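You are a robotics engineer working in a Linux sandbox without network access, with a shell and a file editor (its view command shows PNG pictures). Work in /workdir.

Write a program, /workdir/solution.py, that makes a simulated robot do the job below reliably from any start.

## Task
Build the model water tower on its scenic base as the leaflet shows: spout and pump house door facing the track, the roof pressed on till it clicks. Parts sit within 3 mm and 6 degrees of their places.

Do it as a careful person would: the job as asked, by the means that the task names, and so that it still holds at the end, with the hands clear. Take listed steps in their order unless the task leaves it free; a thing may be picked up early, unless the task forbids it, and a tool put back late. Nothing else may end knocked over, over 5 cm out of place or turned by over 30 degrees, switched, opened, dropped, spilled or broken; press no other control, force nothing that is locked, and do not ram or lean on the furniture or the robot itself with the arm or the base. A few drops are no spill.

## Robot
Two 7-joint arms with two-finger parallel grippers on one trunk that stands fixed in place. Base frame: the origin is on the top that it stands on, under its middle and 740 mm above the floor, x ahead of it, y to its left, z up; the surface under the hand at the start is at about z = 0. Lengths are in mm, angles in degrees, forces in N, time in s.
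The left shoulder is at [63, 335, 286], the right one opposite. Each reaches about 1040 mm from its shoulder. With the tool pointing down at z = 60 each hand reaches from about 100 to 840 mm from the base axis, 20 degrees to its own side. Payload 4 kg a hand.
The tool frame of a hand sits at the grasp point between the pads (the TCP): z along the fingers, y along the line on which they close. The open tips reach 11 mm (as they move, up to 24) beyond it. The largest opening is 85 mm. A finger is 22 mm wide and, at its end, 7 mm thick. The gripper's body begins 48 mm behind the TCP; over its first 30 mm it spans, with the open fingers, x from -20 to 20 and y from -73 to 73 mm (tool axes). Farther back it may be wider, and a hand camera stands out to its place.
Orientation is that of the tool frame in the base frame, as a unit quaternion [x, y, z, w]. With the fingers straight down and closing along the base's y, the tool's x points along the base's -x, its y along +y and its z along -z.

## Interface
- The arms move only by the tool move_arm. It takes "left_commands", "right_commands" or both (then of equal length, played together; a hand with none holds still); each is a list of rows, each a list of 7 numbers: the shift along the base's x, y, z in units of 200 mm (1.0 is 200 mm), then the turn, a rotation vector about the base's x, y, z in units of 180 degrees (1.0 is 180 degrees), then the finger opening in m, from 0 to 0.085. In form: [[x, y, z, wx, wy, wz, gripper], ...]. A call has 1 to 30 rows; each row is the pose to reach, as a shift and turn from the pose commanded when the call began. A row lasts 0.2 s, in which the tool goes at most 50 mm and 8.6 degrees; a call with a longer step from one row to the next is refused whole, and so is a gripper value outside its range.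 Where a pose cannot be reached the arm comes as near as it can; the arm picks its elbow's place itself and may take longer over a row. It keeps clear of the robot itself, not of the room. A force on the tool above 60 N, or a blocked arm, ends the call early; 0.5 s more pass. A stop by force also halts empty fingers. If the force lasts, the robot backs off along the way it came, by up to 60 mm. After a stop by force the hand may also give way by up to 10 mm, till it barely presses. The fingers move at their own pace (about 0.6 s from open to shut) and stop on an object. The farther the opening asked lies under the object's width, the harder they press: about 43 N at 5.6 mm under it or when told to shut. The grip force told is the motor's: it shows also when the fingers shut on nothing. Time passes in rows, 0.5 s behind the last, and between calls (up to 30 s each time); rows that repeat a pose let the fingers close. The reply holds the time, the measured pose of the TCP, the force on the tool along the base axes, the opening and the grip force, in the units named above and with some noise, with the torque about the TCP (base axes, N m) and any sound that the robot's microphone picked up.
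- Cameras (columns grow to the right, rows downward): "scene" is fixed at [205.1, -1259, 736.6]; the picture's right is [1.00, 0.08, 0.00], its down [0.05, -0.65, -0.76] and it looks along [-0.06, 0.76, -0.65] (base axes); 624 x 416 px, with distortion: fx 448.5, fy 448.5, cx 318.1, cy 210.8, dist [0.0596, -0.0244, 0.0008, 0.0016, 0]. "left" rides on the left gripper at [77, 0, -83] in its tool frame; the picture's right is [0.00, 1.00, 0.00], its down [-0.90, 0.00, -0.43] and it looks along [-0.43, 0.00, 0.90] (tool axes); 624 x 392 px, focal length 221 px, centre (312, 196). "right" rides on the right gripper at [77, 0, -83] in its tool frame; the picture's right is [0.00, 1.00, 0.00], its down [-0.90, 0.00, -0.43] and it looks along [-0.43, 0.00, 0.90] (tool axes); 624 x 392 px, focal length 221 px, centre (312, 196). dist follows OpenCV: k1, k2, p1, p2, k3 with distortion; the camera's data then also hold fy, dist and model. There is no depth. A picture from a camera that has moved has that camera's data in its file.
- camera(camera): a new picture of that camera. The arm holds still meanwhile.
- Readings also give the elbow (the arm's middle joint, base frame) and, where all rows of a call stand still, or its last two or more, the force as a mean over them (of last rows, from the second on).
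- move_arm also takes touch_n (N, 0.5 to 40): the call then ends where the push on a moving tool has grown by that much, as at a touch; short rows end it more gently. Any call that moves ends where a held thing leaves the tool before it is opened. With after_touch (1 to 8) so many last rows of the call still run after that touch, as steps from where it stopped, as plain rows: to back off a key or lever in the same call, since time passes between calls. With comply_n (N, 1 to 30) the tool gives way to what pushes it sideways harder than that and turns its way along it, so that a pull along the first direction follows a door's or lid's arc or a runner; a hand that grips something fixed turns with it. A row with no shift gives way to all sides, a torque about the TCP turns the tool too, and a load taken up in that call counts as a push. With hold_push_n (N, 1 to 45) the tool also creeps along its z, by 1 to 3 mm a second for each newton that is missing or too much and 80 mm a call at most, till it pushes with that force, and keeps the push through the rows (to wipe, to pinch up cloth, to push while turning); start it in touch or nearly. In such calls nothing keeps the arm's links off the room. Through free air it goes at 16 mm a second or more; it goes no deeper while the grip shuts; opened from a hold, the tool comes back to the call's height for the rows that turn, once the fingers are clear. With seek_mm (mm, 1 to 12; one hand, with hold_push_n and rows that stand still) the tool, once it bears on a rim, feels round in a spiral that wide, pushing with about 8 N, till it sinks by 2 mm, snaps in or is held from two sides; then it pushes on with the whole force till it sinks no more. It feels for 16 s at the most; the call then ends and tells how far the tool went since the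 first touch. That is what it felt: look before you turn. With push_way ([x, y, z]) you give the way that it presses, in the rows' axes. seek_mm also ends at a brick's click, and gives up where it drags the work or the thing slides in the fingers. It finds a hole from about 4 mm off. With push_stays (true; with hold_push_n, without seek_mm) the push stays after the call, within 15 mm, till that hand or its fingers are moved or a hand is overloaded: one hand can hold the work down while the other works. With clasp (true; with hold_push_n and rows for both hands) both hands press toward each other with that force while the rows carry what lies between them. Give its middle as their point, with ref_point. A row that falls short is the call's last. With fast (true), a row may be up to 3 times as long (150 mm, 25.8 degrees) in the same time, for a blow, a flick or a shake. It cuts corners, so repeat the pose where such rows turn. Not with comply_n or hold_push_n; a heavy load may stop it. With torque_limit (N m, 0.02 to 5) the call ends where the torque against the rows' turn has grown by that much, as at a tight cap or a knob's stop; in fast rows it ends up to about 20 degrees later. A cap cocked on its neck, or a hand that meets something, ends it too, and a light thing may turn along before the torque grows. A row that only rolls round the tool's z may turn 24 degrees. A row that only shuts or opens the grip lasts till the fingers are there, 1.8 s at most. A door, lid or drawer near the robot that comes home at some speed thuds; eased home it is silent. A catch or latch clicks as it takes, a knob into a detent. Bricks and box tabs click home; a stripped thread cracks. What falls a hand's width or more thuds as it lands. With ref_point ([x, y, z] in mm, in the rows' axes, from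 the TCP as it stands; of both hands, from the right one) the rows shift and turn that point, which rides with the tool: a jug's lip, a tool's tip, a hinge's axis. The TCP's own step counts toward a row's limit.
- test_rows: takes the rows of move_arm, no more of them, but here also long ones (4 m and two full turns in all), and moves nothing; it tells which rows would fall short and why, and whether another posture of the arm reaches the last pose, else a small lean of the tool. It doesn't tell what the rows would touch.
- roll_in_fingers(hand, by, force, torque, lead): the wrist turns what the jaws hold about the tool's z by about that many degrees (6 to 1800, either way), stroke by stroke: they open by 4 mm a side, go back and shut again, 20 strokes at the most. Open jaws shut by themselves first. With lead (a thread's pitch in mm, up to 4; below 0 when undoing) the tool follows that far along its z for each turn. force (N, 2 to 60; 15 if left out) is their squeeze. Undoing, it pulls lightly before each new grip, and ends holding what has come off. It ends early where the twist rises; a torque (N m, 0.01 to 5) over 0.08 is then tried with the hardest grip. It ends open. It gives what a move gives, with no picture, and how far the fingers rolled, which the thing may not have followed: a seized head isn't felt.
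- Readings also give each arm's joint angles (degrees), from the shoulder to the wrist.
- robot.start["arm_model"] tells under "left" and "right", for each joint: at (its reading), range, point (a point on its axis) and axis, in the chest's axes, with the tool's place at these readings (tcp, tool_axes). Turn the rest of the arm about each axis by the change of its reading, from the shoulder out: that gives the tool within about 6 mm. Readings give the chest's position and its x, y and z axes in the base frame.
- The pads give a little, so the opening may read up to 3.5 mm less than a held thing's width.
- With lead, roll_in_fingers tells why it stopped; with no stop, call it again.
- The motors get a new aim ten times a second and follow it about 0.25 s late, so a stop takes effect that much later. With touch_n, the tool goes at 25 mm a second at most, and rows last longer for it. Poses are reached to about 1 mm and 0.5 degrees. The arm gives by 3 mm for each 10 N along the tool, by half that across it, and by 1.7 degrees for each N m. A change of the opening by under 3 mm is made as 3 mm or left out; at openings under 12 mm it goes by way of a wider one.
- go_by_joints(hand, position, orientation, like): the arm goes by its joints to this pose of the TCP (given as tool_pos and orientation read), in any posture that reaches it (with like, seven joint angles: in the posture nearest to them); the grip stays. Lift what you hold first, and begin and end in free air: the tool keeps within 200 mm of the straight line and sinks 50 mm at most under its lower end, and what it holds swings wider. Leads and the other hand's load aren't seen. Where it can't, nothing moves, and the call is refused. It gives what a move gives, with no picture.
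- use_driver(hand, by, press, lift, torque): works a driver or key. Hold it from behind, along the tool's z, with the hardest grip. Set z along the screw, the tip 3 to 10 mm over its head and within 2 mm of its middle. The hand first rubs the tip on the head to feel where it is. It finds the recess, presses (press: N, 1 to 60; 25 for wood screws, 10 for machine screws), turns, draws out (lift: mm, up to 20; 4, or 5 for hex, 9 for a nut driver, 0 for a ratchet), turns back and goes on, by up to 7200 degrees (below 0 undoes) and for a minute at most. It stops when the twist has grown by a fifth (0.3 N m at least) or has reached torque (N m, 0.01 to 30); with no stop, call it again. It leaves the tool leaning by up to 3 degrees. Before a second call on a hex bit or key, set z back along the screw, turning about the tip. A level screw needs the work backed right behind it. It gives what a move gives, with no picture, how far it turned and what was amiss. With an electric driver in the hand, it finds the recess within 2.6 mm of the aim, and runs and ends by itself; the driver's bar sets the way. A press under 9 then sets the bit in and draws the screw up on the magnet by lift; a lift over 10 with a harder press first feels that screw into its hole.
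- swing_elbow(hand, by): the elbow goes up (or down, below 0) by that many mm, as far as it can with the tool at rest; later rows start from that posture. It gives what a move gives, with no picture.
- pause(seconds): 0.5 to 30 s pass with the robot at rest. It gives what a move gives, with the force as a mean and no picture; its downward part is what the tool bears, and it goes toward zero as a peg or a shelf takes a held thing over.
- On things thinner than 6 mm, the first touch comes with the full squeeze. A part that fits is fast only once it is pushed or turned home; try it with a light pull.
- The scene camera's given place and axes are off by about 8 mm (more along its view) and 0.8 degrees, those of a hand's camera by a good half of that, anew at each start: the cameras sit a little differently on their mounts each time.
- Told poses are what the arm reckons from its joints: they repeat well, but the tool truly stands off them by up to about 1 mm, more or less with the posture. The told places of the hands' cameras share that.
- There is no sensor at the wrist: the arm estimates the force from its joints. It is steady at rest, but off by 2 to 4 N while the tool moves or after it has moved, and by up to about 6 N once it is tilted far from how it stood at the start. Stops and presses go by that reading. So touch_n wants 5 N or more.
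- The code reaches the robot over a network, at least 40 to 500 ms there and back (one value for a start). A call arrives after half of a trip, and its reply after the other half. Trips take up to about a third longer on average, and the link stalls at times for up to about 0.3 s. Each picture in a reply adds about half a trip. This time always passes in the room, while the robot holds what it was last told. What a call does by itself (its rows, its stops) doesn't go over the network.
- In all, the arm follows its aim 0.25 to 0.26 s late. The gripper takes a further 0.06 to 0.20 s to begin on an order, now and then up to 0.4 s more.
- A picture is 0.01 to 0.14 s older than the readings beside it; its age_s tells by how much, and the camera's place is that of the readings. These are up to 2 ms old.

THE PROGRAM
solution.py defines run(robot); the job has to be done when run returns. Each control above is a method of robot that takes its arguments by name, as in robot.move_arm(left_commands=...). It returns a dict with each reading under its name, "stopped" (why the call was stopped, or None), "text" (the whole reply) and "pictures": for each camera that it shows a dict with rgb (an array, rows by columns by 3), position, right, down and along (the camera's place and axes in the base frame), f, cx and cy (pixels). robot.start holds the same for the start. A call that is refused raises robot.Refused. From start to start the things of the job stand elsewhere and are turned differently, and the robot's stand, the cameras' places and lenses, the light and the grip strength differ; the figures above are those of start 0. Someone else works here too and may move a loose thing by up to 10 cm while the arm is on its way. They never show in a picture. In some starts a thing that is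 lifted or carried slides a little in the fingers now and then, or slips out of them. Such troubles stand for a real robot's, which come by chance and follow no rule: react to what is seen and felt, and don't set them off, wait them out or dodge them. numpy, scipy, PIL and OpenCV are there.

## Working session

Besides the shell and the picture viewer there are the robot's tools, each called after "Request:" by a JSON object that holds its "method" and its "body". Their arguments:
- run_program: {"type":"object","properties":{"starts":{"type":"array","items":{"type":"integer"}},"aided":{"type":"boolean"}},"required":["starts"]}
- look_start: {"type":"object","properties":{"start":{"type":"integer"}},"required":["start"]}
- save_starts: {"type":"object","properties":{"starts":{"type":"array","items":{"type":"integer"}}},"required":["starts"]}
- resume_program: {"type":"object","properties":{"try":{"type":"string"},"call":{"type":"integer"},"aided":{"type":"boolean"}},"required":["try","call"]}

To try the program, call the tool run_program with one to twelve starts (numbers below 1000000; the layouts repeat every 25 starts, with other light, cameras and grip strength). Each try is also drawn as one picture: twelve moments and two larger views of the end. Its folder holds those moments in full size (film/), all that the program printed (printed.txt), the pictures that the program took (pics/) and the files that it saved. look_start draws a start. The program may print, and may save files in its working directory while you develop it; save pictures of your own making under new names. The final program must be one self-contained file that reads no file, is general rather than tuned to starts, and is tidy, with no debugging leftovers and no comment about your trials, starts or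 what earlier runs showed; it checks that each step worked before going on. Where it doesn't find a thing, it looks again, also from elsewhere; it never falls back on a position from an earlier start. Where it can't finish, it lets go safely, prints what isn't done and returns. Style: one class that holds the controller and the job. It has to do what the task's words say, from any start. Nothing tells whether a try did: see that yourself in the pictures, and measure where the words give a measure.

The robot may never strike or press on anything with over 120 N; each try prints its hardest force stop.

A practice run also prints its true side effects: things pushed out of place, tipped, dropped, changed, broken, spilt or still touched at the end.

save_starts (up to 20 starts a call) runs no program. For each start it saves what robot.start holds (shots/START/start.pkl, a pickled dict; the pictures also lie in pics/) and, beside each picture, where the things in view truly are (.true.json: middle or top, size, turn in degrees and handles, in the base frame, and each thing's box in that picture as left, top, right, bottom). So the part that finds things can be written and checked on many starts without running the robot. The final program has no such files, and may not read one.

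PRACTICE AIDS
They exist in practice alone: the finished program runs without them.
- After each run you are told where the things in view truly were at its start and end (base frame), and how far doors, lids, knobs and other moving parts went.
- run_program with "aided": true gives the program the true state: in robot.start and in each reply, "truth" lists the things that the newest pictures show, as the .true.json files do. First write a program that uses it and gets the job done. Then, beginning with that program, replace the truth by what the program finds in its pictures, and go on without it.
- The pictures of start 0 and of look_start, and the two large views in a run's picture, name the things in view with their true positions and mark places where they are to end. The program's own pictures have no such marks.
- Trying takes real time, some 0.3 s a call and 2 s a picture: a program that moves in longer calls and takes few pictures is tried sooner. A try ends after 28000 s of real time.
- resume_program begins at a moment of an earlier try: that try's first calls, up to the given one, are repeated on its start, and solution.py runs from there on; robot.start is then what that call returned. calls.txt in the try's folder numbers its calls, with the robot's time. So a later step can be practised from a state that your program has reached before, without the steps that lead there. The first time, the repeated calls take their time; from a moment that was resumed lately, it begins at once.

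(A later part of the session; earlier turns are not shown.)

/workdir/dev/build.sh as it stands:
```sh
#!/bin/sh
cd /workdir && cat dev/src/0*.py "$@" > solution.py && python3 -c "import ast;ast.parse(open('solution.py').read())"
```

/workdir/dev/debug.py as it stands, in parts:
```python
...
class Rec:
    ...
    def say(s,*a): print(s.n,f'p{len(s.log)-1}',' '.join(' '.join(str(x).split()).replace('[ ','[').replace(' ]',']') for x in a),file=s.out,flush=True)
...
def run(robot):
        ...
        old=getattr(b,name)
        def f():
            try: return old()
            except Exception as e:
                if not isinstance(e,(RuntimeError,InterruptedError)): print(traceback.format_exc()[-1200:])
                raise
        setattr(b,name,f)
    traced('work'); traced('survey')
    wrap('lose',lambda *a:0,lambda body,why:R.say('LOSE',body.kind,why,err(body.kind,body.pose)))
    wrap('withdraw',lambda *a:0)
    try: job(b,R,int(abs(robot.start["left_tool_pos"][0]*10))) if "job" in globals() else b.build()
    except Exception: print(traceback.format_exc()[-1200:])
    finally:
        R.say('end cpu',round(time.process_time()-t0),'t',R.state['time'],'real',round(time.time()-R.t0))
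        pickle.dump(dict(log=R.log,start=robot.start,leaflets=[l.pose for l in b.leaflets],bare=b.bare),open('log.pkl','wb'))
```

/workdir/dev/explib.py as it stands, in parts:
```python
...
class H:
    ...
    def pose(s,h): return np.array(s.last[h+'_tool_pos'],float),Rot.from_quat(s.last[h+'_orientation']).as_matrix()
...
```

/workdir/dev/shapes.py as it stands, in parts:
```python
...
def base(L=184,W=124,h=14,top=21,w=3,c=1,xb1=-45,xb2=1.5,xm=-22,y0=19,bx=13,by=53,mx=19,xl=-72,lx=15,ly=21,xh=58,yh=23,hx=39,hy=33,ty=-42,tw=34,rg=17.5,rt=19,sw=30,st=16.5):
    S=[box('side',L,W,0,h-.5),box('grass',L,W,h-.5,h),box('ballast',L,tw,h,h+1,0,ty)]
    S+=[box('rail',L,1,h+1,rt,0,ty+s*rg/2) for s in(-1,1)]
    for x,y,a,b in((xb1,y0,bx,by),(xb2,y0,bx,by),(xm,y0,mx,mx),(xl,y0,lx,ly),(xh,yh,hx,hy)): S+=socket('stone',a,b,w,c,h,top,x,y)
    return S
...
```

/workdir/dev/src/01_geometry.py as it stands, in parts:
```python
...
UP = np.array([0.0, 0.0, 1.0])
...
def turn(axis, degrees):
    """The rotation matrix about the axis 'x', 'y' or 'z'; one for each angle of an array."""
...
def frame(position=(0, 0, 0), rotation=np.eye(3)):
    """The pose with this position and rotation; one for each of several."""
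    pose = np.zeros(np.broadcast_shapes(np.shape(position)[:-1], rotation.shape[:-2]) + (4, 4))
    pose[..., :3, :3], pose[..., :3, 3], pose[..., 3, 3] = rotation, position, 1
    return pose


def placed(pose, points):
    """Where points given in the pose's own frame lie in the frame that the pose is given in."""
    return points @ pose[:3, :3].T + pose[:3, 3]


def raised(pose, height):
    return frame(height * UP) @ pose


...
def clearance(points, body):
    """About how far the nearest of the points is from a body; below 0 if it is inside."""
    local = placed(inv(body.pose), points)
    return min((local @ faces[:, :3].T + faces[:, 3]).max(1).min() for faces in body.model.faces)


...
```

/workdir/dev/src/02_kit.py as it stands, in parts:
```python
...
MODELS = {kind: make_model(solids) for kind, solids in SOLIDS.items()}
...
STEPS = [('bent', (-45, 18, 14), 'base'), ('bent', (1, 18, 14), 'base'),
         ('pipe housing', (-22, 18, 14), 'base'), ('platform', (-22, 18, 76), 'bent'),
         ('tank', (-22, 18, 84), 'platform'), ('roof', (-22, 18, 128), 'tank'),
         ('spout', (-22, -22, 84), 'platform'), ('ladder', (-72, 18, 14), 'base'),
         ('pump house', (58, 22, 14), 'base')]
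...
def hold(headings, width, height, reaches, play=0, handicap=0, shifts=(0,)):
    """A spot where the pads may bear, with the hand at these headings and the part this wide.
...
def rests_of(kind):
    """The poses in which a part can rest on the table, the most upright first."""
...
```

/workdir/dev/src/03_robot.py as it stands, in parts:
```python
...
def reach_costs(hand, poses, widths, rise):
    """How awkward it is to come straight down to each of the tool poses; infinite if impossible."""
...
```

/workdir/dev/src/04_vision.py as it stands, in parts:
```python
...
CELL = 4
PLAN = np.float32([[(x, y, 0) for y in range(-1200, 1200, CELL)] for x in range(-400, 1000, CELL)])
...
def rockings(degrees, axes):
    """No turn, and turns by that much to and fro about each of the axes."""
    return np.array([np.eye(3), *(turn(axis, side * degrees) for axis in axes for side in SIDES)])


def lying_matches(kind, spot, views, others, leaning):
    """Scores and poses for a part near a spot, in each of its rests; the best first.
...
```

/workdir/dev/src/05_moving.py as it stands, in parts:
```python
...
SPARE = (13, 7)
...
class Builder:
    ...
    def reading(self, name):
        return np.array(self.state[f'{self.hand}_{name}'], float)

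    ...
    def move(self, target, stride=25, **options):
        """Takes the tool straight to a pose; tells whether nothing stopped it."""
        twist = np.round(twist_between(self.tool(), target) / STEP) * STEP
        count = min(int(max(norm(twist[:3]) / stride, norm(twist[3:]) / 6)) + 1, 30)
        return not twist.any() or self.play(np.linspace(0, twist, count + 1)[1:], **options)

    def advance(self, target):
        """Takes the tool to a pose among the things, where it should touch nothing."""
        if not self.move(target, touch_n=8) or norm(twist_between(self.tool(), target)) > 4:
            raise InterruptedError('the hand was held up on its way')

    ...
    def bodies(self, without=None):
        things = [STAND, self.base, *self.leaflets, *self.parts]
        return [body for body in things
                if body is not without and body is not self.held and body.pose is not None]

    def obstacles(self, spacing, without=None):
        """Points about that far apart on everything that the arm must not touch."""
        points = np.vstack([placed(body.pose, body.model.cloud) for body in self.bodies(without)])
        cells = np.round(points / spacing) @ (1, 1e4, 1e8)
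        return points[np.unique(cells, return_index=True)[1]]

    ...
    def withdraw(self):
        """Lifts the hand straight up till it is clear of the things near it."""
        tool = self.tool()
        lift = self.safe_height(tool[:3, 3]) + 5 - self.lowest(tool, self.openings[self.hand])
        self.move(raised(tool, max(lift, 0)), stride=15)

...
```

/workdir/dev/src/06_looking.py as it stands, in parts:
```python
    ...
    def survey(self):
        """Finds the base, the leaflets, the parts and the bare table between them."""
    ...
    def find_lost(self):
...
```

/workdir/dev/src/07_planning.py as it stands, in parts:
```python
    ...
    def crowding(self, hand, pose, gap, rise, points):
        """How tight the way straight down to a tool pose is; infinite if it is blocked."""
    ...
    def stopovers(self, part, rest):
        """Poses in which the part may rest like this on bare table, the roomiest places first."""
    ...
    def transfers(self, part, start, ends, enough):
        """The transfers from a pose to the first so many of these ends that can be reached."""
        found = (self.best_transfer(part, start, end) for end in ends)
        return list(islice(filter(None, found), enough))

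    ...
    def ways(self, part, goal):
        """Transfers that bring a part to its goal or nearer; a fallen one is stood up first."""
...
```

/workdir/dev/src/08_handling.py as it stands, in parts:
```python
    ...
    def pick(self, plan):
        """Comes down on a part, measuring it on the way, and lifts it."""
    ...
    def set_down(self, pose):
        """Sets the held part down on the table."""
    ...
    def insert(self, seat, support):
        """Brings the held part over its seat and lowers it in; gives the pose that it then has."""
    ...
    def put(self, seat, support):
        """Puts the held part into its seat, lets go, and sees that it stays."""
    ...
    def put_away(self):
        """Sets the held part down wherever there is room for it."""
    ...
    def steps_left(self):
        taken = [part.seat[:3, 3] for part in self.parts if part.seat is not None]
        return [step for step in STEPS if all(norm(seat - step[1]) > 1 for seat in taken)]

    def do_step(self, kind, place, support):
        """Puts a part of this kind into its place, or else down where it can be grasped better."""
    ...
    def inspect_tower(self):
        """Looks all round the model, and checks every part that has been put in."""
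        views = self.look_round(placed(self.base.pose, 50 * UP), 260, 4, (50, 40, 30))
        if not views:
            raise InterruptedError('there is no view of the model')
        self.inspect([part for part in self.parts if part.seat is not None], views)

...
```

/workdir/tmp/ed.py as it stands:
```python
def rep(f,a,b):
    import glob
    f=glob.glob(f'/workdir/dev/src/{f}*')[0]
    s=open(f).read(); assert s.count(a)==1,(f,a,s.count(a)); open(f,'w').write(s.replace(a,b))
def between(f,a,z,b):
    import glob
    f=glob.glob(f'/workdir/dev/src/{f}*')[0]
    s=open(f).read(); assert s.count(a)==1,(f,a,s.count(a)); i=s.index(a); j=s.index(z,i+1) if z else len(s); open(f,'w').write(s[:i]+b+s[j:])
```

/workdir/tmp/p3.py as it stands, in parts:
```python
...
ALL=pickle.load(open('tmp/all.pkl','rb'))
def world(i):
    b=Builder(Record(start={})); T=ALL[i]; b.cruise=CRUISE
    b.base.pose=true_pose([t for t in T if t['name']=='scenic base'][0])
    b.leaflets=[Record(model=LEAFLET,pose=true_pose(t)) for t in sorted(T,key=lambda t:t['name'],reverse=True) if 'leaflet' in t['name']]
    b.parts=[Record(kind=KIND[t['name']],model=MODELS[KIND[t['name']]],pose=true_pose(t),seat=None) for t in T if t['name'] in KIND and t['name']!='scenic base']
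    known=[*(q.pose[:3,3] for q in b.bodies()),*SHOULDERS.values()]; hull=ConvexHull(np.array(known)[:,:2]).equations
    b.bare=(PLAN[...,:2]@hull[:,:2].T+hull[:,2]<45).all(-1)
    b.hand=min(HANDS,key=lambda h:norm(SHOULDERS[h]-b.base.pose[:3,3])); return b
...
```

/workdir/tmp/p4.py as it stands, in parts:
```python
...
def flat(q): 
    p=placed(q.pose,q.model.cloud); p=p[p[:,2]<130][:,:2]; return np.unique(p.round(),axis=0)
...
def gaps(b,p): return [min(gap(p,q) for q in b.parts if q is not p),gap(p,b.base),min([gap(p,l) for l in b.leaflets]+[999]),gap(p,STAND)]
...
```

```bash
cd /workdir && export OMP_NUM_THREADS=1 OPENBLAS_NUM_THREADS=1 && sed -i '1s/.*/exec(open("tmp\/p4.py").read().split("\\nif __name__")[0])/' tmp/p5.py && python3 tmp/p5.py "[(12,'pump house'),(20,'pump house'),(23,'pump house'),(26,'spout')]"
```

```text
0 [298, 243, 302]; 1 [287, 302, 369]; 2 [237, 175, 267]; 3 [165, 183, 249]; 4 [254, 317, 219]; 6 [385, 361, 390]; 7 [311, 308, 237]; 8 [149, 171, 232]; 9 [280, 314, 348]; 10 [359, 395, 268]; 11 [217, 222, 305]; 12 [223, 225, 312]; 13 [143, 175, 219]; 14 [332, 367, 304]; 15 [220, 186, 194]; 16 [264, 279, 347]; 17 [268, 223, 257]; 18 [260, 300, 321]; 19 [286, 289, 208]; 20 [262, 198, 311]; 21 [191, 239, 243]; 22 [339, 323, 345]; 23 [233, 296, 194]; 24 [174, 188, 260]; 30 [208, 169, 295]; 
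12 pump house base [222.1 401.5] seat [180.5 355.5] to shoulder [123, 696] tower [200, 749] part [104.8 527.9]
   seat left 97 0 []
   seat right 322 0 []
   start left 128 127 [(36, 10), (36, 20), (36, 30), (36, 40), (36, 50), (42, 10), (42, 20), (42, 30), (42, 40), (42, 50), (42, 60)]
   start right 101 0 []
20 pump house base [238.8 433. ] seat [177.  428.1] to shoulder [152, 767] tower [210, 764] part [306.5 248. ]
   seat left 103 0 []
   seat right 60 0 []
   start left 248 220 [(36, 0), (36, 10), (36, 20), (36, 30), (36, 40), (36, 50), (42, 0), (42, 10), (42, 20), (42, 30), (42, 40)]
   start right 388 292 [(36, 0), (36, 10), (36, 20), (36, 30), (36, 70), (42, 0), (42, 10), (42, 20), (42, 30), (42, 40)]
23 pump house base [ 215.9 -463.2] seat [ 157.6 -442. ] to shoulder [778, 148] tower [836, 227] part [  57.1 -514.4]
   seat left 240 0 []
   seat right 112 0 []
   start left 106 0 []
   start right 105 104 [(36, 10), (36, 20), (36, 30), (36, 40), (36, 50), (42, 20), (42, 30), (42, 40), (42, 50), (42, 60)]
26 spout base [366.4 371.7] seat [394.7 358.8] to shoulder [335, 765] tower [297, 737] part [148.1 429.8]
   seat left 412 88 [(20, 0), (20, 10), (20, 20), (20, 30), (20, 40), (20, 50)]
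   seat right 494 16 [(20, 20), (20, 30), (20, 40)]
   start left 65 0 []
   start right 112 0 []
```

```bash
cd /workdir && export OMP_NUM_THREADS=1 OPENBLAS_NUM_THREADS=1 && pkill -f tmp/p4.py; cat > tmp/t4.py <<'EOF'
import sys; sys.path.insert(0,'/workdir/tmp')
from ed import rep, between
between('05','''    def lose(self, body, reason):''','''    def reading(self''','''    def forget(self, body):
        """Marks a thing as one that has to be looked for."""
        if body.pose is not None:
            body.spot, body.pose = placed(body.pose, body.model.middle) * (1, 1, 0), None

    def lose(self, body, reason):
        self.forget(body)
        raise InterruptedError(f'the {body.kind} {reason}')

''')
rep('08','''        self.advance(raised(pose, 12) @ inv(part.in_hand))
        self.move(raised(pose, -4) @ inv(part.in_hand), stride=2, touch_n=7)
''','''        if self.move(raised(pose, 12) @ inv(part.in_hand), touch_n=8):
            self.move(raised(pose, -4) @ inv(part.in_hand), stride=2, touch_n=7)
''')
between('08','''    def put_away(self):''','''    # ---- the job''','''    def put_away(self):
        """Sets the held part down wherever there is room for it, else where it came from."""
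        part, gap = self.held, round(float(self.reading('finger_gap'))) + SPARE[1]
        points = self.obstacles(3)

        def is_reachable(pose):
            tool, rise = pose @ inv(part.in_hand), self.rise(pose)
            return (np.isfinite(reach_costs(self.hand, tool[None], np.array([gap]), rise)[0])
                    and np.isfinite(self.crowding(self.hand, tool, gap, rise, points)))

        self.set_down(next(filter(is_reachable, self.stopovers(part, np.eye(4))), part.pose))
        self.forget(part)

''')
between('08','''        seat, fallen = inv(self.base.pose)''','''    def inspect_tower''','''        seat = inv(self.base.pose) @ plan.end
        try:
            self.pick(plan)
        except InterruptedError:
            self.misses.append(plan.start @ plan.grasp)
            self.forget(plan.part)
            raise
        self.misses.clear()
        if norm(seat[:3, 3] - place) < 1:
            self.put(seat, support)
        else:
            self.set_down(plan.end)
            if not is_standing(plan.start):
                self.forget(plan.part)

''')
between('08','''        setbacks, upset = Counter(), False''','''    def stand_down''','''        attempts, upset = Counter(), False
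        while max(attempts.values(), default=0) < ATTEMPTS:
            steps = self.steps_left()
            attempts[len(steps)] += 1
            try:
                self.withdraw()
                self.find_lost()
                if self.held:
                    self.put_away()
                    self.find_lost()
                if upset or not steps:
                    self.inspect_tower()
                if not steps:
                    return
                upset = False
                self.do_step(*steps[0])
            except (InterruptedError, self.robot.Refused) as setback:
                print(f'Setback: {setback}.')
                upset = True
        raise RuntimeError('one step took too many attempts')

''')
rep('05','''

class Builder:''','''
# How often one step is begun before the job is given up.
ATTEMPTS = 20


class Builder:''')
rep('02','''def spins_of(kind):''','''def is_standing(pose):
    """Tells whether a part at this pose stands upright on the table."""
    return pose[2, 2] > 0.999 and pose[2, 3] < 3


def spins_of(kind):''')
between('07','''    def plan(self, kind, goal):''',None,'''    def clearings(self, part):
        """Transfers that take the nearest loose part that can be moved away from this one."""
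        def distance(other):
            return norm(other.pose[:2, 3] - part.pose[:2, 3])

        for other in sorted(self.parts, key=distance):
            if other is not part and other.seat is None and distance(other) < 150:
                ends = (end for end in self.stopovers(other, np.eye(4))
                        if norm(end[:2, 3] - part.pose[:2, 3]) > distance(other) + 40)
                found = self.transfers(other, other.pose, ends, 4)
                if found:
                    return found
        return []

    def plan(self, kind, goal):
        """The best transfer for a loose part of this kind; one that has fallen goes first."""
        loose = [part for part in self.parts if part.kind == kind and part.seat is None]
        parts = [part for part in loose if not is_standing(part.pose)] or loose
        plans = ([transfer for part in parts for transfer in self.ways(part, goal)]
                 or self.clearings(parts[0]))
        if not plans:
            raise RuntimeError(f'there is no way to grasp the {kind} and bring it to its place')
        return min(plans, key=lambda plan: plan.cost)

''')
EOF
python3 tmp/t4.py; sh dev/build.sh; python3 tmp/lint.py | tr '\n' ';'
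cat > tmp/p6.py <<'EOF'
# planner on parts that lie anywhere on the table along their way
exec(open("tmp/p5.py").read().split("\nif __name__")[0])
def dropped(seed):
    rng=np.random.default_rng(seed); i=list(ALL)[seed%len(ALL)]; b=world(i); n=rng.integers(9)
    for k,(kind,place,_) in enumerate(STEPS):
        T=b.base.pose@frame(place); c=[p for p in b.parts if p.kind==kind and p.seat is None]
        if k==n: break
        if c: c[0].pose,c[0].seat=T,frame(place)
    if not c: return None
    p=c[0]; old=p.pose; R=rests_of(kind)
    for _ in range(300):
        rest=R[0] if rng.random()<.35 or len(R)==1 else R[rng.integers(1,len(R))]
        at=old[:3,3]+rng.uniform(0,1)*(T[:3,3]-old[:3,3])+rng.normal(0,35,3); at[2]=0
        p.pose=frame(at,turn('z',rng.uniform(0,360)))@rest; g=gaps(b,p)
        if min(g)>1.5 and not b.bare[tuple(np.round((at-PLAN[0,0])[:2]/CELL).astype(int))]==0 and min(clearance(placed(p.pose,p.model.cloud[::5]),q) for q in b.bodies(p))>0: return i,b,p,T,place,np.round(g).astype(int)
if __name__=='__main__':
  for seed in eval(sys.argv[1]):
    w=dropped(seed)
    if not w: continue
    i,b,p,T,place,g=w; txt=[]; t=time.time(); up=p.pose[2,:3].copy(); kind=p.kind
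    try:
        for _ in range(7):
            r=b.plan(kind,T); b.hand=r.hand; r.part.pose=r.end
            txt.append(f"{r.part.kind.split()[-1][:2]} {r.hand[0]}{r.cost:.0f}")
            if norm(r.end[:3,3]-T[:3,3])<1: break
        else: txt.append('LOOP')
    except RuntimeError as e: txt.append('FAIL')
    print(seed,i,kind,up,g,'|'.join(txt),round(time.time()-t),flush=True)
EOF
(nohup python3 tmp/p6.py "range(0,400,2)" > tmp/p6a.out 2>&1 &); (nohup python3 tmp/p6.py "range(1,400,2)" > tmp/p6b.out 2>&1 &); sleep 500; cat tmp/p6?.out | wc -l; grep -h -e FAIL -e LOOP -e Error tmp/p6?.out
```

```text
unused __init__;free outside model;free freedom gap;free freedom points;free freedom self;free is_free ends;free is_free self;free is_open lengths;free is_open nodes;free distance part;free is_reachable gap;free is_reachable points;free is_reachable part;free is_reachable self;1844;65
12 13 roof [-0.7 -0.2 -0.7] [ 28  72  99 169] la l4|la l3|FAIL 9
28 3 roof [-0.7 -0.2 -0.7] [  2 130 110 330] la r3|ho r1|FAIL 8
56 7 platform [-1.  0.  0.] [ 61  20  74 306] FAIL 9
70 21 roof [-0.7 -0.2 -0.7] [ 32   7 214 234] FAIL 3
76 1 roof [-0.7 -0.2 -0.7] [  8  68 354 118] la l3|sp l4|FAIL 8
19 20 roof [-0.7 -0.2 -0.7] [ 64  11 134 135] la l9|FAIL 5
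41 17 roof [-0.7 -0.2 -0.7] [106 174 736 461] la r1|FAIL 6
```

```bash
cd /workdir && sleep 420; cat tmp/p6?.out | wc -l; grep -h -e FAIL -e LOOP -e Error tmp/p6?.out | grep -v "roof \[-0.7"; echo; grep -h -e platform tmp/p6?.out | cut -c1-110 | head -24; echo; cat tmp/p6?.out | awk -F'|' 'NF>3' | grep -v -e roof -e platform | cut -c1-120
```

```text
137
56 7 platform [-1.  0.  0.] [ 61  20  74 306] FAIL 9
158 9 platform [-1.  0.  0.] [149 115 410  80] FAIL 16
172 23 platform [-1.  0.  0.] [ 81  28 338 177] FAIL 4

24 30 platform [0. 0. 1.] [ 56  67 115 272] pl l8 1
36 12 platform [ 0. -1.  0.] [ 77  37 315 155] pl l31|pl l18|pl r13 3
56 7 platform [-1.  0.  0.] [ 61  20  74 306] FAIL 9
98 24 platform [-0.  0. -1.] [106  64 387  89] pl l58|pl r31|pl l18|pl r13 40
102 2 platform [0. 1. 0.] [ 70  50 169 139] pl l20|pl l13 1
118 19 platform [-0.  0. -1.] [ 12  91 340 135] pl l51|pl l28|pl l4 17
158 9 platform [-1.  0.  0.] [149 115 410  80] FAIL 16
168 19 platform [0. 0. 1.] [ 25 104 353 127] pl l19 0
172 23 platform [-1.  0.  0.] [ 81  28 338 177] FAIL 4
9 10 platform [-0.  0. -1.] [  7 160 104 150] ta l3|pl l46|pl l14|pl l8 69
51 1 platform [0. 0. 1.] [ 26   8 155 325] pl l4 0
61 12 platform [0. 0. 1.] [ 69  54 330 102] pl r9 0

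128 3 spout [-0.9  0.5 -0. ] [ 74  31 205 163] sp l112|sp l42|sp l17|sp r12 29
15 16 pump house [ 0.3 -0.5 -0.8] [ 80  30 612 171] ho l65|ho l10|ho l17|ho r12 62
37 13 bent [-0.  0. -1.] [ 12 106 139 328] ho l5|be l58|be l22|be l4 30
39 15 pump house [0.  1.  0.1] [ 85  27 999  67] ho l24|ho l10|ho l17|ho l9 24
53 3 spout [ 0.  0. -1.] [128  85 216 185] sp l75|sp l36|sp l17|sp r12 21
```

```bash
cd /workdir && pkill -f tmp/p6.py; export OMP_NUM_THREADS=1 OPENBLAS_NUM_THREADS=1 && head -c 1500 dev/x3.py; cat > tmp/t5.py <<'EOF'
import sys; sys.path.insert(0,'/workdir/tmp')
from ed import rep, between
rep('02','''    'roof': [hold([0], 13.2, 23, (5, 3, 1.5), 6)],''','''    'roof': [hold([0], 13.2, 23, (5, 3, 1.5), 6), hold([0], 57.2, 6.7, (12, 7), 0, 30)],''')
rep('02','''def grounded(model, pose):''','''def leaning(kind, degrees):
    """The pose of a part that touches the table, tipped by that much."""
    rotation = turn('x', degrees)
    return frame(-(MODELS[kind].corners @ rotation[2]).min() * UP, rotation)


def rightings_of(kind):
    """The poses in which a part may be let go so that it ends upright; the roof drops flat."""
    return [leaning(kind, degrees) for degrees in ((0, 55) if kind == 'roof' else (0,))]


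def grounded(model, pose):''')
rep('07','''            ends, fair = list(islice(self.stopovers(part, np.eye(4)), 16)), 60
            up = part.pose[2, :3]
''','''            ends = [end for righting in rightings_of(part.kind)
                    for end in islice(self.stopovers(part, righting), 16)]
            up, fair = part.pose[2, :3], 60
''')
rep('04','''def lying_matches(kind, spot, views, others, leaning):''','''def lying_matches(kind, spot, views, others, axes):''')
rep('04','''rockings(20, leaning if propped else '')''','''rockings(20, axes if propped else '')''')
EOF
python3 tmp/t5.py; python3 tmp/p6.py "[12,28,70,76,19,41]"
```

```text
def job(b,R,seed):
    rng=np.random.default_rng(seed); done=[]; old=b.carry
    def carry(goal):
        p=b.held
        if not any(p is d for d in done):
            done.append(p); now=b.tool()@p.in_hand; t=twist_between(now,goal); d=norm(t[:2]); s=max(0.3,1-rng.uniform(25,130)/d)
            g=twisted(now,t*s); old(g)
            b.move(twisted(b.tool(),np.r_[0,0,0,rng.normal(0,5,2),0])); R.say('DROP',p.kind,(b.tool()@p.in_hand)[:3,3]); b.set_opening(b.reading('finger_gap')+12)
        old(goal)
    b.carry=carry; b.build()
12 13 roof [-0.7 -0.2 -0.7] [ 28  72  99 169] ro l56|ro l6|ro l6 7
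28 3 roof [-0.7 -0.2 -0.7] [  2 130 110 330] ro r102|ro r43|ro r13|ro r6 53
70 21 roof [-0.7 -0.2 -0.7] [ 32   7 214 234] ro l49|ro l6|ro l1 5
76 1 roof [-0.7 -0.2 -0.7] [  8  68 354 118] ro l49|ro r13|ro r9 8
19 20 roof [-0.7 -0.2 -0.7] [ 64  11 134 135] ro r56|ro r6|ro r6 8
41 17 roof [-0.7 -0.2 -0.7] [106 174 736 461] ro r41|ro l28|ro l12 25
```

```bash
cd /workdir && cat > dev/x4.py <<'EOF'


def job(b,R,seed):
    b.survey()
    for kind,lean in STAGED:
        p=[p for p in b.parts if p.kind==kind][0]; step=[s for s in STEPS if s[0]==kind][0]
        try:
            for rest in lean:
                plan=min(b.transfers(p,p.pose,b.stopovers(p,rest),4),key=lambda q:q.cost)
                b.pick(plan); b.set_down(plan.end); b.forget(p); R.say('STAGED',kind); b.find_lost()
        except (InterruptedError,ValueError) as e: print('staging',kind,e)
        for k in range(8):
            try:
                b.withdraw(); b.find_lost()
                if b.held: b.put_away(); b.find_lost()
                if is_standing(p.pose): print(kind,'stands after',k); break
                b.do_step(*step)
            except InterruptedError as e: print(e)
            except RuntimeError as e: print(e); return
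STAGED=[('roof',[leaning('roof',105)])]
EOF
sed -i "s/wrap('lose',lambda \*a:0,lambda body,why:R.say('LOSE',body.kind,why,err(body.kind,body.pose)))/wrap('lose',lambda *a:0,lambda body,why:R.say('LOSE',body.kind,why,err(body.kind,body.pose)))/" dev/debug.py; sh dev/build.sh dev/debug.py dev/x4.py
```

```text
(no output)
```

Request:
{"method": "run_program", "body": {"starts": [300,307,314,318], "aided": true}}

```text
start 300: the program ran to its end; ended at 317 s after 138 calls; force stops 0; side effects: none; picture: runs/029_start300/film.png
truly, at the start (base frame, mm): scenic base middle [232.0, -560.0, 11.0], turned 8.0 degrees; timber bent middle [319.0, -352.0, 34.0], turned -87.0 degrees; timber bent middle [236.0, -294.0, 34.0], turned -84.0 degrees; pipe housing middle [276.0, -438.0, 31.0], turned -177.0 degrees; tower ladder middle [94.0, -635.0, 59.0], turned -79.0 degrees; pump house middle [462.0, -754.0, 26.0], turned -167.0 degrees; tank platform middle [189.0, -379.0, 8.0], turned -64.0 degrees; water tank middle [309.0, -690.0, 25.0], turned 172.0 degrees; water spout middle [82.0, -595.0, 25.0], turned -166.0 degrees; tank roof middle [216.0, -814.0, 16.0], turned 55.0 degrees; track curve middle [352.0, -61.0, 20.0], turned -90.0 degrees; track curve middle [352.0, -125.0, 20.0], turned -90.0 degrees; track curve middle [352.0, -189.0, 20.0], turned -90.0 degrees; white spacer middle [187.0, -35.0, 19.0], turned -90.0 degrees; white spacer middle [187.0, -83.0, 19.0], turned -90.0 degrees; white spacer middle [187.0, -131.0, 19.0], turned -90.0 degrees
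truly, at the end (base frame, mm): scenic base middle [232.0, -560.0, 11.0], turned 8.0 degrees; timber bent middle [319.0, -352.0, 34.0], turned -87.0 degrees; timber bent middle [236.0, -294.0, 34.0], turned -84.0 degrees; pipe housing middle [276.0, -438.0, 31.0], turned -177.0 degrees; tower ladder middle [94.0, -635.0, 59.0], turned -79.0 degrees; pump house middle [462.0, -754.0, 26.0], turned -167.0 degrees; tank platform middle [189.0, -379.0, 8.0], turned -64.0 degrees; water tank middle [309.0, -690.0, 25.0], turned 172.0 degrees; water spout middle [82.0, -595.0, 25.0], turned -166.0 degrees; tank roof middle [217.0, -812.0, 16.0], turned 52.0 degrees; water tower leaflet middle [519.0, -478.0, 133.0], turned -75.0 degrees
staging roof the roof slipped out of the fingers
roof stands after 0

start 307: the program ran to its end; ended at 583 s after 237 calls; force stops 0; side effects: none; picture: runs/029_start307/film.png
truly, at the start (base frame, mm): scenic base middle [316.0, 447.0, 11.0], turned 143.0 degrees; timber bent middle [413.0, 548.0, 34.0], turned -150.0 degrees; timber bent middle [383.0, 525.0, 34.0], turned -142.0 degrees; pipe housing middle [231.0, 601.0, 31.0], turned 74.0 degrees; tower ladder middle [174.0, 297.0, 59.0], turned -105.0 degrees; pump house middle [292.0, 288.0, 26.0], turned 162.0 degrees; tank platform middle [456.0, 342.0, 8.0], turned -76.0 degrees; water tank middle [213.0, 66.0, 25.0], turned -63.0 degrees; water spout middle [191.0, 514.0, 25.0], turned 103.0 degrees; tank roof middle [121.0, 227.0, 16.0], turned 98.0 degrees; thumb nut middle [468.0, 624.0, 7.0], turned 45.0 degrees; water tower leaflet middle [542.0, 177.0, 133.0], turned -132.0 degrees; white spacer middle [501.0, 660.0, 19.0], turned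 -135.0 degrees; track curve middle [611.0, 537.0, 20.0], turned -135.0 degrees; white spacer middle [535.0, 694.0, 19.0], turned -135.0 degrees; track curve middle [656.0, 582.0, 20.0], turned -135.0 degrees
truly, at the end (base frame, mm): scenic base middle [316.0, 447.0, 11.0], turned 143.0 degrees; timber bent middle [413.0, 548.0, 34.0], turned -150.0 degrees; timber bent middle [383.0, 525.0, 34.0], turned -142.0 degrees; pipe housing middle [231.0, 601.0, 31.0], turned 74.0 degrees; tower ladder middle [174.0, 297.0, 59.0], turned -105.0 degrees; pump house middle [292.0, 288.0, 26.0], turned 162.0 degrees; tank platform middle [456.0, 342.0, 8.0], turned -76.0 degrees; water tank middle [213.0, 66.0, 25.0], turned -63.0 degrees; water spout middle [191.0, 514.0, 25.0], turned 103.0 degrees; tank roof middle [203.0, 201.0, 16.0], turned 141.0 degrees; water tower leaflet middle [542.0, 177.0, 133.0], turned -132.0 degrees
roof stands after 1

start 314: the program ran to its end; ended at 544 s after 205 calls; force stops 0; side effects: none; picture: runs/029_start314/film.png
truly, at the start (base frame, mm): scenic base middle [243.0, -57.0, 11.0], turned -83.0 degrees; timber bent middle [364.0, 13.0, 34.0], turned -51.0 degrees; timber bent middle [355.0, 78.0, 34.0], turned -97.0 degrees; pipe housing middle [138.0, 244.0, 31.0], turned -141.0 degrees; tower ladder middle [226.0, -213.0, 59.0], turned -68.0 degrees; pump house middle [125.0, -183.0, 26.0], turned -36.0 degrees; tank platform middle [106.0, -48.0, 8.0], turned 13.0 degrees; water tank middle [368.0, -136.0, 25.0], turned 69.0 degrees; water spout middle [244.0, -345.0, 25.0], turned 60.0 degrees; tank roof middle [170.0, -305.0, 16.0], turned -59.0 degrees; water tower leaflet middle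 [531.0, -22.0, 133.0], turned -86.0 degrees
truly, at the end (base frame, mm): scenic base middle [243.0, -57.0, 11.0], turned -83.0 degrees; timber bent middle [364.0, 13.0, 34.0], turned -51.0 degrees; timber bent middle [355.0, 78.0, 34.0], turned -97.0 degrees; pipe housing middle [138.0, 244.0, 31.0], turned -141.0 degrees; tower ladder middle [226.0, -213.0, 59.0], turned -68.0 degrees; pump house middle [125.0, -183.0, 26.0], turned -36.0 degrees; tank platform middle [106.0, -48.0, 8.0], turned 13.0 degrees; water tank middle [368.0, -136.0, 25.0], turned 69.0 degrees; water spout middle [244.0, -345.0, 25.0], turned 60.0 degrees; tank roof middle [198.0, 145.0, 16.0], turned -26.0 degrees; thumb nut middle [189.0, 272.0, 7.0], turned 90.0 degrees; track curve middle [352.0, 311.0, 20.0], turned -90.0 degrees; track curve middle [352.0, 375.0, 20.0], turned -90.0 degrees; water tower leaflet middle [531.0, -22.0, 133.0], turned -86.0 degrees; track curve middle [352.0, 439.0, 20.0], turned -90.0 degrees
roof stands after 1

start 318: the program ran to its end; ended at 492 s after 194 calls; force stops 0; side effects: none; picture: runs/029_start318/film.png
truly, at the start (base frame, mm): scenic base middle [332.0, -416.0, 11.0], turned -98.0 degrees; timber bent middle [328.0, -246.0, 34.0], turned -81.0 degrees; timber bent middle [324.0, -192.0, 34.0], turned -60.0 degrees; pipe housing middle [384.0, -253.0, 31.0], turned 44.0 degrees; tower ladder middle [182.0, -603.0, 59.0], turned -114.0 degrees; pump house middle [203.0, -449.0, 26.0], turned -134.0 degrees; tank platform middle [106.0, -115.0, 8.0], turned -171.0 degrees; water tank middle [376.0, -580.0, 25.0], turned 37.0 degrees; water spout middle [186.0, -544.0, 25.0], turned -143.0 degrees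; tank roof middle [230.0, -240.0, 16.0], turned 66.0 degrees; water tower leaflet middle [563.0, -481.0, 133.0], turned -94.0 degrees; track curve middle [352.0, -25.0, 20.0], turned -90.0 degrees; track curve middle [352.0, -89.0, 20.0], turned -90.0 degrees; track curve middle [352.0, 39.0, 20.0], turned -90.0 degrees; white spacer middle [187.0, 65.0, 19.0], turned -90.0 degrees; thumb nut middle [189.0, -128.0, 7.0], turned 90.0 degrees
truly, at the end (base frame, mm): scenic base middle [332.0, -416.0, 11.0], turned -98.0 degrees; timber bent middle [328.0, -246.0, 34.0], turned -81.0 degrees; timber bent middle [324.0, -192.0, 34.0], turned -60.0 degrees; pipe housing middle [384.0, -253.0, 31.0], turned 44.0 degrees; tower ladder middle [182.0, -603.0, 59.0], turned -114.0 degrees; pump house middle [203.0, -449.0, 26.0], turned -134.0 degrees; tank platform middle [106.0, -115.0, 8.0], turned -171.0 degrees; water tank middle [376.0, -580.0, 25.0], turned 37.0 degrees; water spout middle [186.0, -544.0, 25.0], turned -143.0 degrees; tank roof middle [192.0, -273.0, 16.0], turned -169.0 degrees; thumb nut middle [189.0, -128.0, 7.0], turned 90.0 degrees; white spacer middle [187.0, -78.0, 19.0], turned -90.0 degrees; track curve middle [352.0, -89.0, 20.0], turned -90.0 degrees; white spacer middle [187.0, -31.0, 19.0], turned -90.0 degrees; track curve middle [352.0, -25.0, 20.0], turned -90.0 degrees; white spacer middle [187.0, 17.0, 19.0], turned -90.0 degrees
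roof stands after 0
```

```bash
cd /workdir && for s in 307 314 318; do echo == $s; sed -n '/STAGED/,$p' runs/029_start$s/log.txt | cut -c1-130; done; grep -h -e PLAN -e load runs/029_start318/log.txt | cut -c1-130
```

```text
== 307
180 p54 STAGED roof
196 p61 fit_lying roof 0.57 [252.3 187.2 13.] up [-0.5 -0.5 -0.7] [0.3 1.2 -0. -0.2] TILT 138
196 p61 PLAN roof right 57.2 cost 50 [20. 0. 9.] slants [28, 55] to [216. 204. 20.]
201 p62 refit roof 0.65 [0.1 1. -0. -0.2] TILT 138
203 p63 refit roof 0.65 [0. 1. -0. -0.2] TILT 138
205 p64 refit roof 0.55 [-0.2 1. -0. -0.2] TILT 138
213 p64 carried 89.0 joints [101. 54. 1. 86. 58. 69. -137.] vs [101. 55. 0. 86. 59. 70. -138.]
214 p65 load roof [-0.1 -0.4 -0.5 -0.2] TILT 55 grip 56.4 34.5
216 p65 # move_arm touch  F [1. 1.1 0.]
237 p72 fit_lying roof 0.48 [202.6 201.2 16.] up [0. -0. 1.] [-0.4 0.2 0. 0. 0. 7.2]
237 p72 end cpu 100 t 582.8 real 365
== 314
149 p48 STAGED roof
167 p55 fit_lying roof 0.38 [105.9 132.5 13.1] up [-0.7 -0.2 -0.7] [-0.1 0.5 0.1 0.3] TILT 137
168 p55 PLAN roof right 57.2 cost 40 [-13. 0. 6.7] slants [47, 35] to [192. 140. 20.]
172 p56 refit roof 0.64 [0.4 -0.2 0.1 0.3] TILT 137
174 p57 refit roof 0.64 [0.6 -0.1 0.1 0.3] TILT 137
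176 p58 refit roof 0.61 [0.6 0.1 0.1 0.3] TILT 137
184 p58 carried 70.0 joints [78. 63. 38. 63. -44. 100. -11.] vs [63. 59. 0. 62. -18. 90. -28.]
185 p59 load roof [0.3 -0.1 0.6 -0.] TILT 55 grip 56.0 30.9
205 p66 fit_lying roof 0.38 [197. 145.2 16.] up [-0. 0. 1.] [-1. 0.2 0. 0. 0. 2.4]
205 p66 end cpu 85 t 544.0 real 331
== 318
173 p60 STAGED roof
193 p67 fit_lying roof 0.31 [191.8 -272.6 16.] up [0. 0. 1.] [-0.2 0.4 0. 0. 0. 1.8]
194 p67 end cpu 64 t 491.9 real 293
169 p60 load roof [-0.6 -0.4 -0.6 0.1] TILT 101 grip 12.8 27.3
```

```bash
cd /workdir && sed -i "s/^STAGED=.*/STAGED=[('platform',[leaning('platform',-90),leaning('platform',-150)]),('tank',[leaning('tank',90),leaning('tank',180)]),('pump house',[leaning('pump house',90),leaning('pump house',150)])]/" dev/x4.py; sh dev/build.sh dev/debug.py dev/x4.py
```

```text
(no output)
```

Request:
{"method": "run_program", "body": {"starts": [322,310,312,316], "aided": true}}

```text
start 322: the program ran to its end; ended at 1427 s after 461 calls; force stops 0; side effects: none; picture: runs/030_start322/film.png
truly, at the start (base frame, mm): scenic base middle [243.0, 9.0, 11.0], turned -93.0 degrees; timber bent middle [367.0, 99.0, 34.0], turned -85.0 degrees; timber bent middle [185.0, 143.0, 34.0], turned -102.0 degrees; tower ladder middle [81.0, -103.0, 59.0], turned -115.0 degrees; pump house middle [377.0, -99.0, 26.0], turned -62.0 degrees; tank platform middle [280.0, -141.0, 8.0], turned -79.0 degrees; water tank middle [100.0, 103.0, 25.0], turned -157.0 degrees; water spout middle [233.0, -291.0, 25.0], turned 67.0 degrees; tank roof middle [329.0, -264.0, 16.0], turned 80.0 degrees; water tower leaflet middle [547.0, -107.0, 133.0], turned -81.0 degrees; track curve middle [352.0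, 311.0, 20.0], turned -90.0 degrees
truly, at the end (base frame, mm): scenic base middle [243.0, 9.0, 11.0], turned -93.0 degrees; timber bent middle [367.0, 99.0, 34.0], turned -85.0 degrees; timber bent middle [185.0, 143.0, 34.0], turned -102.0 degrees; pipe housing middle [240.0, 243.0, 31.0], turned 85.0 degrees; tower ladder middle [81.0, -103.0, 59.0], turned -115.0 degrees; pump house middle [377.0, -99.0, 26.0], turned -62.0 degrees; tank platform middle [223.0, -189.0, 8.0], turned -60.0 degrees; water tank middle [74.0, -197.0, 25.0], turned -147.0 degrees; water spout middle [233.0, -291.0, 25.0], turned 67.0 degrees; tank roof middle [329.0, -264.0, 16.0], turned 80.0 degrees
platform stands after 2
tank stands after 2
staging pump house min() iterable argument is empty
pump house stands after 0

start 310: the program ran to its end; ended at 2396 s after 713 calls; force stops 0; side effects: none; picture: runs/030_start310/film.png
truly, at the start (base frame, mm): scenic base middle [294.0, 564.0, 11.0], turned -154.0 degrees; timber bent middle [509.0, 370.0, 34.0], turned -141.0 degrees; timber bent middle [468.0, 521.0, 34.0], turned -120.0 degrees; pipe housing middle [452.0, 433.0, 31.0], turned -168.0 degrees; tower ladder middle [131.0, 298.0, 59.0], turned -169.0 degrees; pump house middle [152.0, 211.0, 26.0], turned -141.0 degrees; tank platform middle [330.0, 351.0, 8.0], turned 114.0 degrees; water tank middle [226.0, 284.0, 25.0], turned -69.0 degrees; water spout middle [199.0, 85.0, 25.0], turned 112.0 degrees; tank roof middle [57.0, 160.0, 16.0], turned 99.0 degrees; water tower leaflet middle [525.0, 156.0, 133.0], turned -138.0 degrees; thumb nut middle [468.0, 624.0, 7.0], turned 45.0 degrees; white spacer middle [501.0, 660.0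, 19.0], turned -135.0 degrees; track curve middle [611.0, 537.0, 20.0], turned -135.0 degrees; white spacer middle [535.0, 694.0, 19.0], turned -135.0 degrees; track curve middle [656.0, 582.0, 20.0], turned -135.0 degrees
truly, at the end (base frame, mm): scenic base middle [294.0, 564.0, 11.0], turned -154.0 degrees; timber bent middle [509.0, 370.0, 34.0], turned -141.0 degrees; timber bent middle [468.0, 521.0, 34.0], turned -120.0 degrees; pipe housing middle [452.0, 433.0, 31.0], turned -168.0 degrees; tower ladder middle [131.0, 298.0, 59.0], turned -169.0 degrees; pump house middle [177.0, 397.0, 26.0], turned 1.0 degrees; tank platform middle [419.0, 344.0, 8.0], turned -180.0 degrees; water tank middle [280.0, 360.0, 25.0], turned -120.0 degrees; water spout middle [199.0, 85.0, 25.0], turned 112.0 degrees; tank roof middle [57.0, 160.0, 16.0], turned 99.0 degrees
platform stands after 2
tank stands after 0
pump house stands after 2

start 312: the program ran to its end; ended at 906 s after 364 calls; force stops 0; side effects: none; picture: runs/030_start312/film.png
truly, at the start (base frame, mm): scenic base middle [240.0, -510.0, 11.0], turned -90.0 degrees; timber bent middle [250.0, -369.0, 34.0], turned -113.0 degrees; timber bent middle [355.0, -417.0, 34.0], turned -61.0 degrees; pipe housing middle [125.0, -383.0, 31.0], turned 120.0 degrees; tower ladder middle [229.0, -632.0, 59.0], turned -67.0 degrees; pump house middle [87.0, -779.0, 26.0], turned 99.0 degrees; tank platform middle [70.0, -556.0, 8.0], turned 117.0 degrees; water tank middle [355.0, -598.0, 25.0], turned 96.0 degrees; water spout middle [344.0, -534.0, 25.0], turned 64.0 degrees; tank roof middle [92.0, -661.0, 16.0], turned -33.0 degrees; track curve middle [352.0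, -61.0, 20.0], turned -90.0 degrees; track curve middle [352.0, -125.0, 20.0], turned -90.0 degrees; track curve middle [352.0, -189.0, 20.0], turned -90.0 degrees; white spacer middle [187.0, -35.0, 19.0], turned -90.0 degrees; white spacer middle [187.0, -83.0, 19.0], turned -90.0 degrees; white spacer middle [187.0, -131.0, 19.0], turned -90.0 degrees
truly, at the end (base frame, mm): scenic base middle [240.0, -510.0, 11.0], turned -90.0 degrees; timber bent middle [250.0, -369.0, 34.0], turned -113.0 degrees; timber bent middle [355.0, -417.0, 34.0], turned -61.0 degrees; pipe housing middle [125.0, -383.0, 31.0], turned 120.0 degrees; tower ladder middle [229.0, -632.0, 59.0], turned -67.0 degrees; pump house middle [180.0, -693.0, 26.0], turned 150.0 degrees; tank platform middle [70.0, -556.0, 8.0], turned 117.0 degrees; water tank middle [325.0, -314.0, 25.0], turned -109.0 degrees; water spout middle [344.0, -534.0, 25.0], turned 64.0 degrees; tank roof middle [92.0, -661.0, 16.0], turned -33.0 degrees; water tower leaflet middle [551.0, -503.0, 133.0], turned -77.0 degrees
staging platform min() iterable argument is empty
platform stands after 0
tank stands after 2
staging pump house min() iterable argument is empty
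pump house stands after 1

start 316: the program ran to its end; ended at 1340 s after 498 calls; force stops 0; side effects: none; picture: runs/030_start316/film.png
truly, at the start (base frame, mm): scenic base middle [281.0, -527.0, 11.0], turned -98.0 degrees; timber bent middle [241.0, -377.0, 34.0], turned -78.0 degrees; timber bent middle [281.0, -277.0, 34.0], turned -80.0 degrees; pipe housing middle [394.0, -352.0, 31.0], turned 45.0 degrees; tower ladder middle [282.0, -700.0, 59.0], turned -84.0 degrees; pump house middle [131.0, -568.0, 26.0], turned 136.0 degrees; tank platform middle [169.0, -315.0, 8.0], turned -87.0 degrees; water tank middle [48.0, -623.0, 25.0], turned 137.0 degrees; water spout middle [155.0, -402.0, 25.0], turned -73.0 degrees; tank roof middle [307.0, -785.0, 16.0], turned 51.0 degrees; helix leaflet middle [619.0, 165.0, 133.0], turned -90.0 degrees; track curve middle [352.0, -61.0, 20.0], turned -90.0 degrees; track curve middle [352.0, -125.0, 20.0], turned -90.0 degrees; track curve middle [352.0, -189.0, 20.0], turned -90.0 degrees
truly, at the end (base frame, mm): scenic base middle [281.0, -527.0, 11.0], turned -98.0 degrees; timber bent middle [241.0, -377.0, 34.0], turned -78.0 degrees; timber bent middle [281.0, -277.0, 34.0], turned -80.0 degrees; pipe housing middle [394.0, -352.0, 31.0], turned 45.0 degrees; tower ladder middle [282.0, -700.0, 59.0], turned -84.0 degrees; pump house middle [200.0, -684.0, 26.0], turned 120.0 degrees; tank platform middle [169.0, -315.0, 8.0], turned -87.0 degrees; water tank middle [77.0, -467.0, 25.0], turned 168.0 degrees; water spout middle [155.0, -402.0, 25.0], turned -73.0 degrees; tank roof middle [307.0, -785.0, 16.0], turned 51.0 degrees; water tower leaflet middle [530.0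, -503.0, 133.0], turned -87.0 degrees
staging platform min() iterable argument is empty
platform stands after 0
tank stands after 4
pump house stands after 2
```

```bash
cd /workdir && for s in 322 310 312 316; do echo == $s; grep -e fit_lying -e STAGED -e LOSE -e "end cpu" -e " # " runs/030_start$s/log.txt | grep -v "move_arm touch" | sed 's/\[[-0-9. ]*\] up/up/' | cut -c1-110; done
```

```text
== 322
173 p56 STAGED platform
191 p63 fit_lying platform 0.41 up [-0. -1. 0.] [-0. -0. 0. -0.] TILT 90
209 p67 STAGED platform
227 p74 fit_lying platform 0.42 up [-0. -0. -1.] [0. 0.9 -0.5 -0.1] TILT 180
266 p85 fit_lying platform 0.43 up [-0. 1. -0.] [0.1 0. 0. 0.] TILT 90
302 p96 fit_lying platform 0.46 up [-0. 0. 1.] [-0.3 0.1 0. 0. 0. 0.1]
322 p100 STAGED tank
341 p107 fit_lying tank 0.48 up [-0.8 -0.6 0.] [0.1 0.3 -0.5 -0.5] TILT 90
363 p111 STAGED tank
383 p118 fit_lying tank 0.53 up [0. 0. -1.] [-0.2 0.1 0.4 -0.8] TILT 180
419 p129 fit_lying tank 0.48 up [-0.9 -0.4 0.] [-0.5 0.1 0.5 -0.4] TILT 90
461 p140 fit_lying tank 0.57 up [-0. -0. 1.] [0. 0.3 0. -0. 0. 4.7]
461 p140 end cpu 558 t 1426.7 real 1273
== 310
153 p54 STAGED platform
169 p61 fit_lying platform 0.32 up [0. -1. -0.] [0.3 -0.4 0.1 0.1] TILT 90
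183 p68 fit_lying roof 0.05 up [-0.9 0.3 -0.3] [382.2 325.9 48.1 -80.7 -91.3 -3.]
191 p72 fit_lying roof 0.1 up [0. -0. 1.] [357.8 307.6 0. 0. -0. -1.2]
199 p76 fit_lying roof 0.08 up [0.1 0.4 0.9] [356.7 306.3 9.1 -8. 21.9 -4.8]
207 p80 fit_lying roof 0.08 up [0.4 0.1 0.9] [416.3 359. 9.7 2.8 28.7 6.7]
229 p89 fit_lying roof 0.13 up [0.4 -0.1 0.9] [93. 46.2 9.6 22.4 10.8 3.2]
236 p91 fit_lying roof 0.08 up [-0.8 -0. -0.6] [100.2 39. 28. -112.8 -53.1 2.5]
247 p95 fit_lying roof 0.08 up [-0.7 -0.6 -0.4] [54.2 134.8 29.5 -122.9 45.9 5.6]
259 p99 fit_lying roof 0.1 up [-0.2 -0.6 -0.8] [93.9 47.4 35.5 -54.2 -132.6 5.2]
271 p103 fit_lying roof 0.1 up [-0.1 -0.3 0.9] [31.2 132.2 25.3 1.9 -18.7 3.8]
307 p115 fit_lying roof 0.32 up [-0. -0. 1.] [0.3 0. 0. -0. 0. 6.5]
328 p119 STAGED platform
345 p126 fit_lying platform 0.39 up [0. 0. -1.] [-0.2 0.5 -0.3 -0.3] TILT 180
408 p143 fit_lying platform 0.37 up [0. 1. 0.] [0. 0.5 0.1 -0.4] TILT 90
450 p154 fit_lying platform 0.42 up [-0. 0. 1.] [0.2 -0.1 0. -0. -0. -0.2]
477 p158 STAGED tank
496 p165 fit_lying tank 0.37 up [-0.9 -0.5 -0.] [0.1 0.4 1.3 2.2] TILT 90
518 p169 STAGED tank
541 p176 fit_lying tank 0.49 up [-0. 0. 1.] [-0.6 0.2 0. 0. -0. 6.1]
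560 p180 STAGED pump house
581 p187 fit_lying pump house 0.28 up [0. 1. 0.1] [0.2 0. -0.5 -0.2] TILT 87
608 p191 STAGED pump house
624 p198 fit_lying pump house 0.26 up [-0. 0.7 -0.8] [-0.4 0.8 -0.1 -1.6] TILT 141
629 p200 fit_lying pump house 0.24 up [0. 0.7 -0.8] [-0.5 0.7 -0.2 -1.6] TILT 141
634 p202 fit_lying pump house 0.24 up [0. 0.7 -0.8] [-0.4 0.8 -0.1 -1.7] TILT 141
673 p213 fit_lying pump house 0.27 up [-0. 1. 0.1] [0.2 0.2 -0.4 -0.7] TILT 87
713 p224 fit_lying pump house 0.33 up [-0. -0. 1.] [-0.7 0.3 0. -0. 0. -0.9]
713 p224 end cpu 868 t 2395.1 real 1966
== 312
129 p46 STAGED tank
145 p53 fit_lying tank 0.45 up [-0.9 -0.5 0.] [-0.6 0.5 -0.6 -0.] TILT 90
164 p57 STAGED tank
180 p64 fit_lying tank 0.54 up [0. -0. -1.] [-0.3 0. 0.1 -0.3] TILT 180
215 p75 fit_lying tank 0.46 up [-0.8 -0.6 -0.] [-0.4 0.2 0.4 0.2] TILT 90
276 p92 fit_lying tank 0.5 up [-0. -0. 1.] [-0.5 0.7 0. -0. 0. -7.]
305 p96 STAGED pump house
326 p103 fit_lying pump house 0.3 up [-0. 1. 0.1] [0.4 0.6 -0.5 -0.3] TILT 87
364 p114 fit_lying pump house 0.26 up [-0. 0. 1.] [0.1 0.6 0. -0. 0. -179.1]
364 p114 end cpu 286 t 905.8 real 802
== 316
140 p46 STAGED tank
160 p53 fit_lying tank 0.49 up [-0.8 -0.6 -0.] [0.4 0.7 -0.5 0.4] TILT 90
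181 p57 STAGED tank
200 p64 fit_lying tank 0.56 up [-0. -0. -1.] [0. 0.8 0.3 -0.6] TILT 180
237 p75 fit_lying tank 0.45 up [-0.8 -0.6 0.] [-0.4 0.3 0.7 -1.1] TILT 90
270 p86 fit_lying tank 0.54 up [-0. -0. -1.] [-0.1 0.6 0.1 -0.2] TILT 180
305 p97 fit_lying tank 0.47 up [-0.8 -0.6 0.] [-0.1 -0.2 0.5 -0.5] TILT 90
348 p108 fit_lying tank 0.57 up [0. 0. 1.] [-0.4 -0. 0. -0. 0. 6.4]
367 p112 STAGED pump house
383 p119 fit_lying pump house 0.38 up [0. 1. 0.1] [-0.3 -0. -0.5 -0.4] TILT 87
401 p123 STAGED pump house
417 p130 fit_lying pump house 0.39 up [0. 0.6 -0.8] [0.4 0.2 -0.3 0.1] TILT 141
423 p132 fit_lying pump house 0.33 up [0. 0.6 -0.8] [0.3 0.3 -0.3 0.1] TILT 141
428 p134 fit_lying pump house 0.32 up [0. 0.6 -0.8] [0.3 0.3 -0.3 0.] TILT 141
462 p145 fit_lying pump house 0.37 up [-0. 1. 0.1] [-0. 0.4 -0.5 -0.5] TILT 87
498 p156 fit_lying pump house 0.38 up [0. 0. 1.] [-0.5 0.1 0. -0. 0. 0.9]
498 p156 end cpu 434 t 1339.3 real 1140
```

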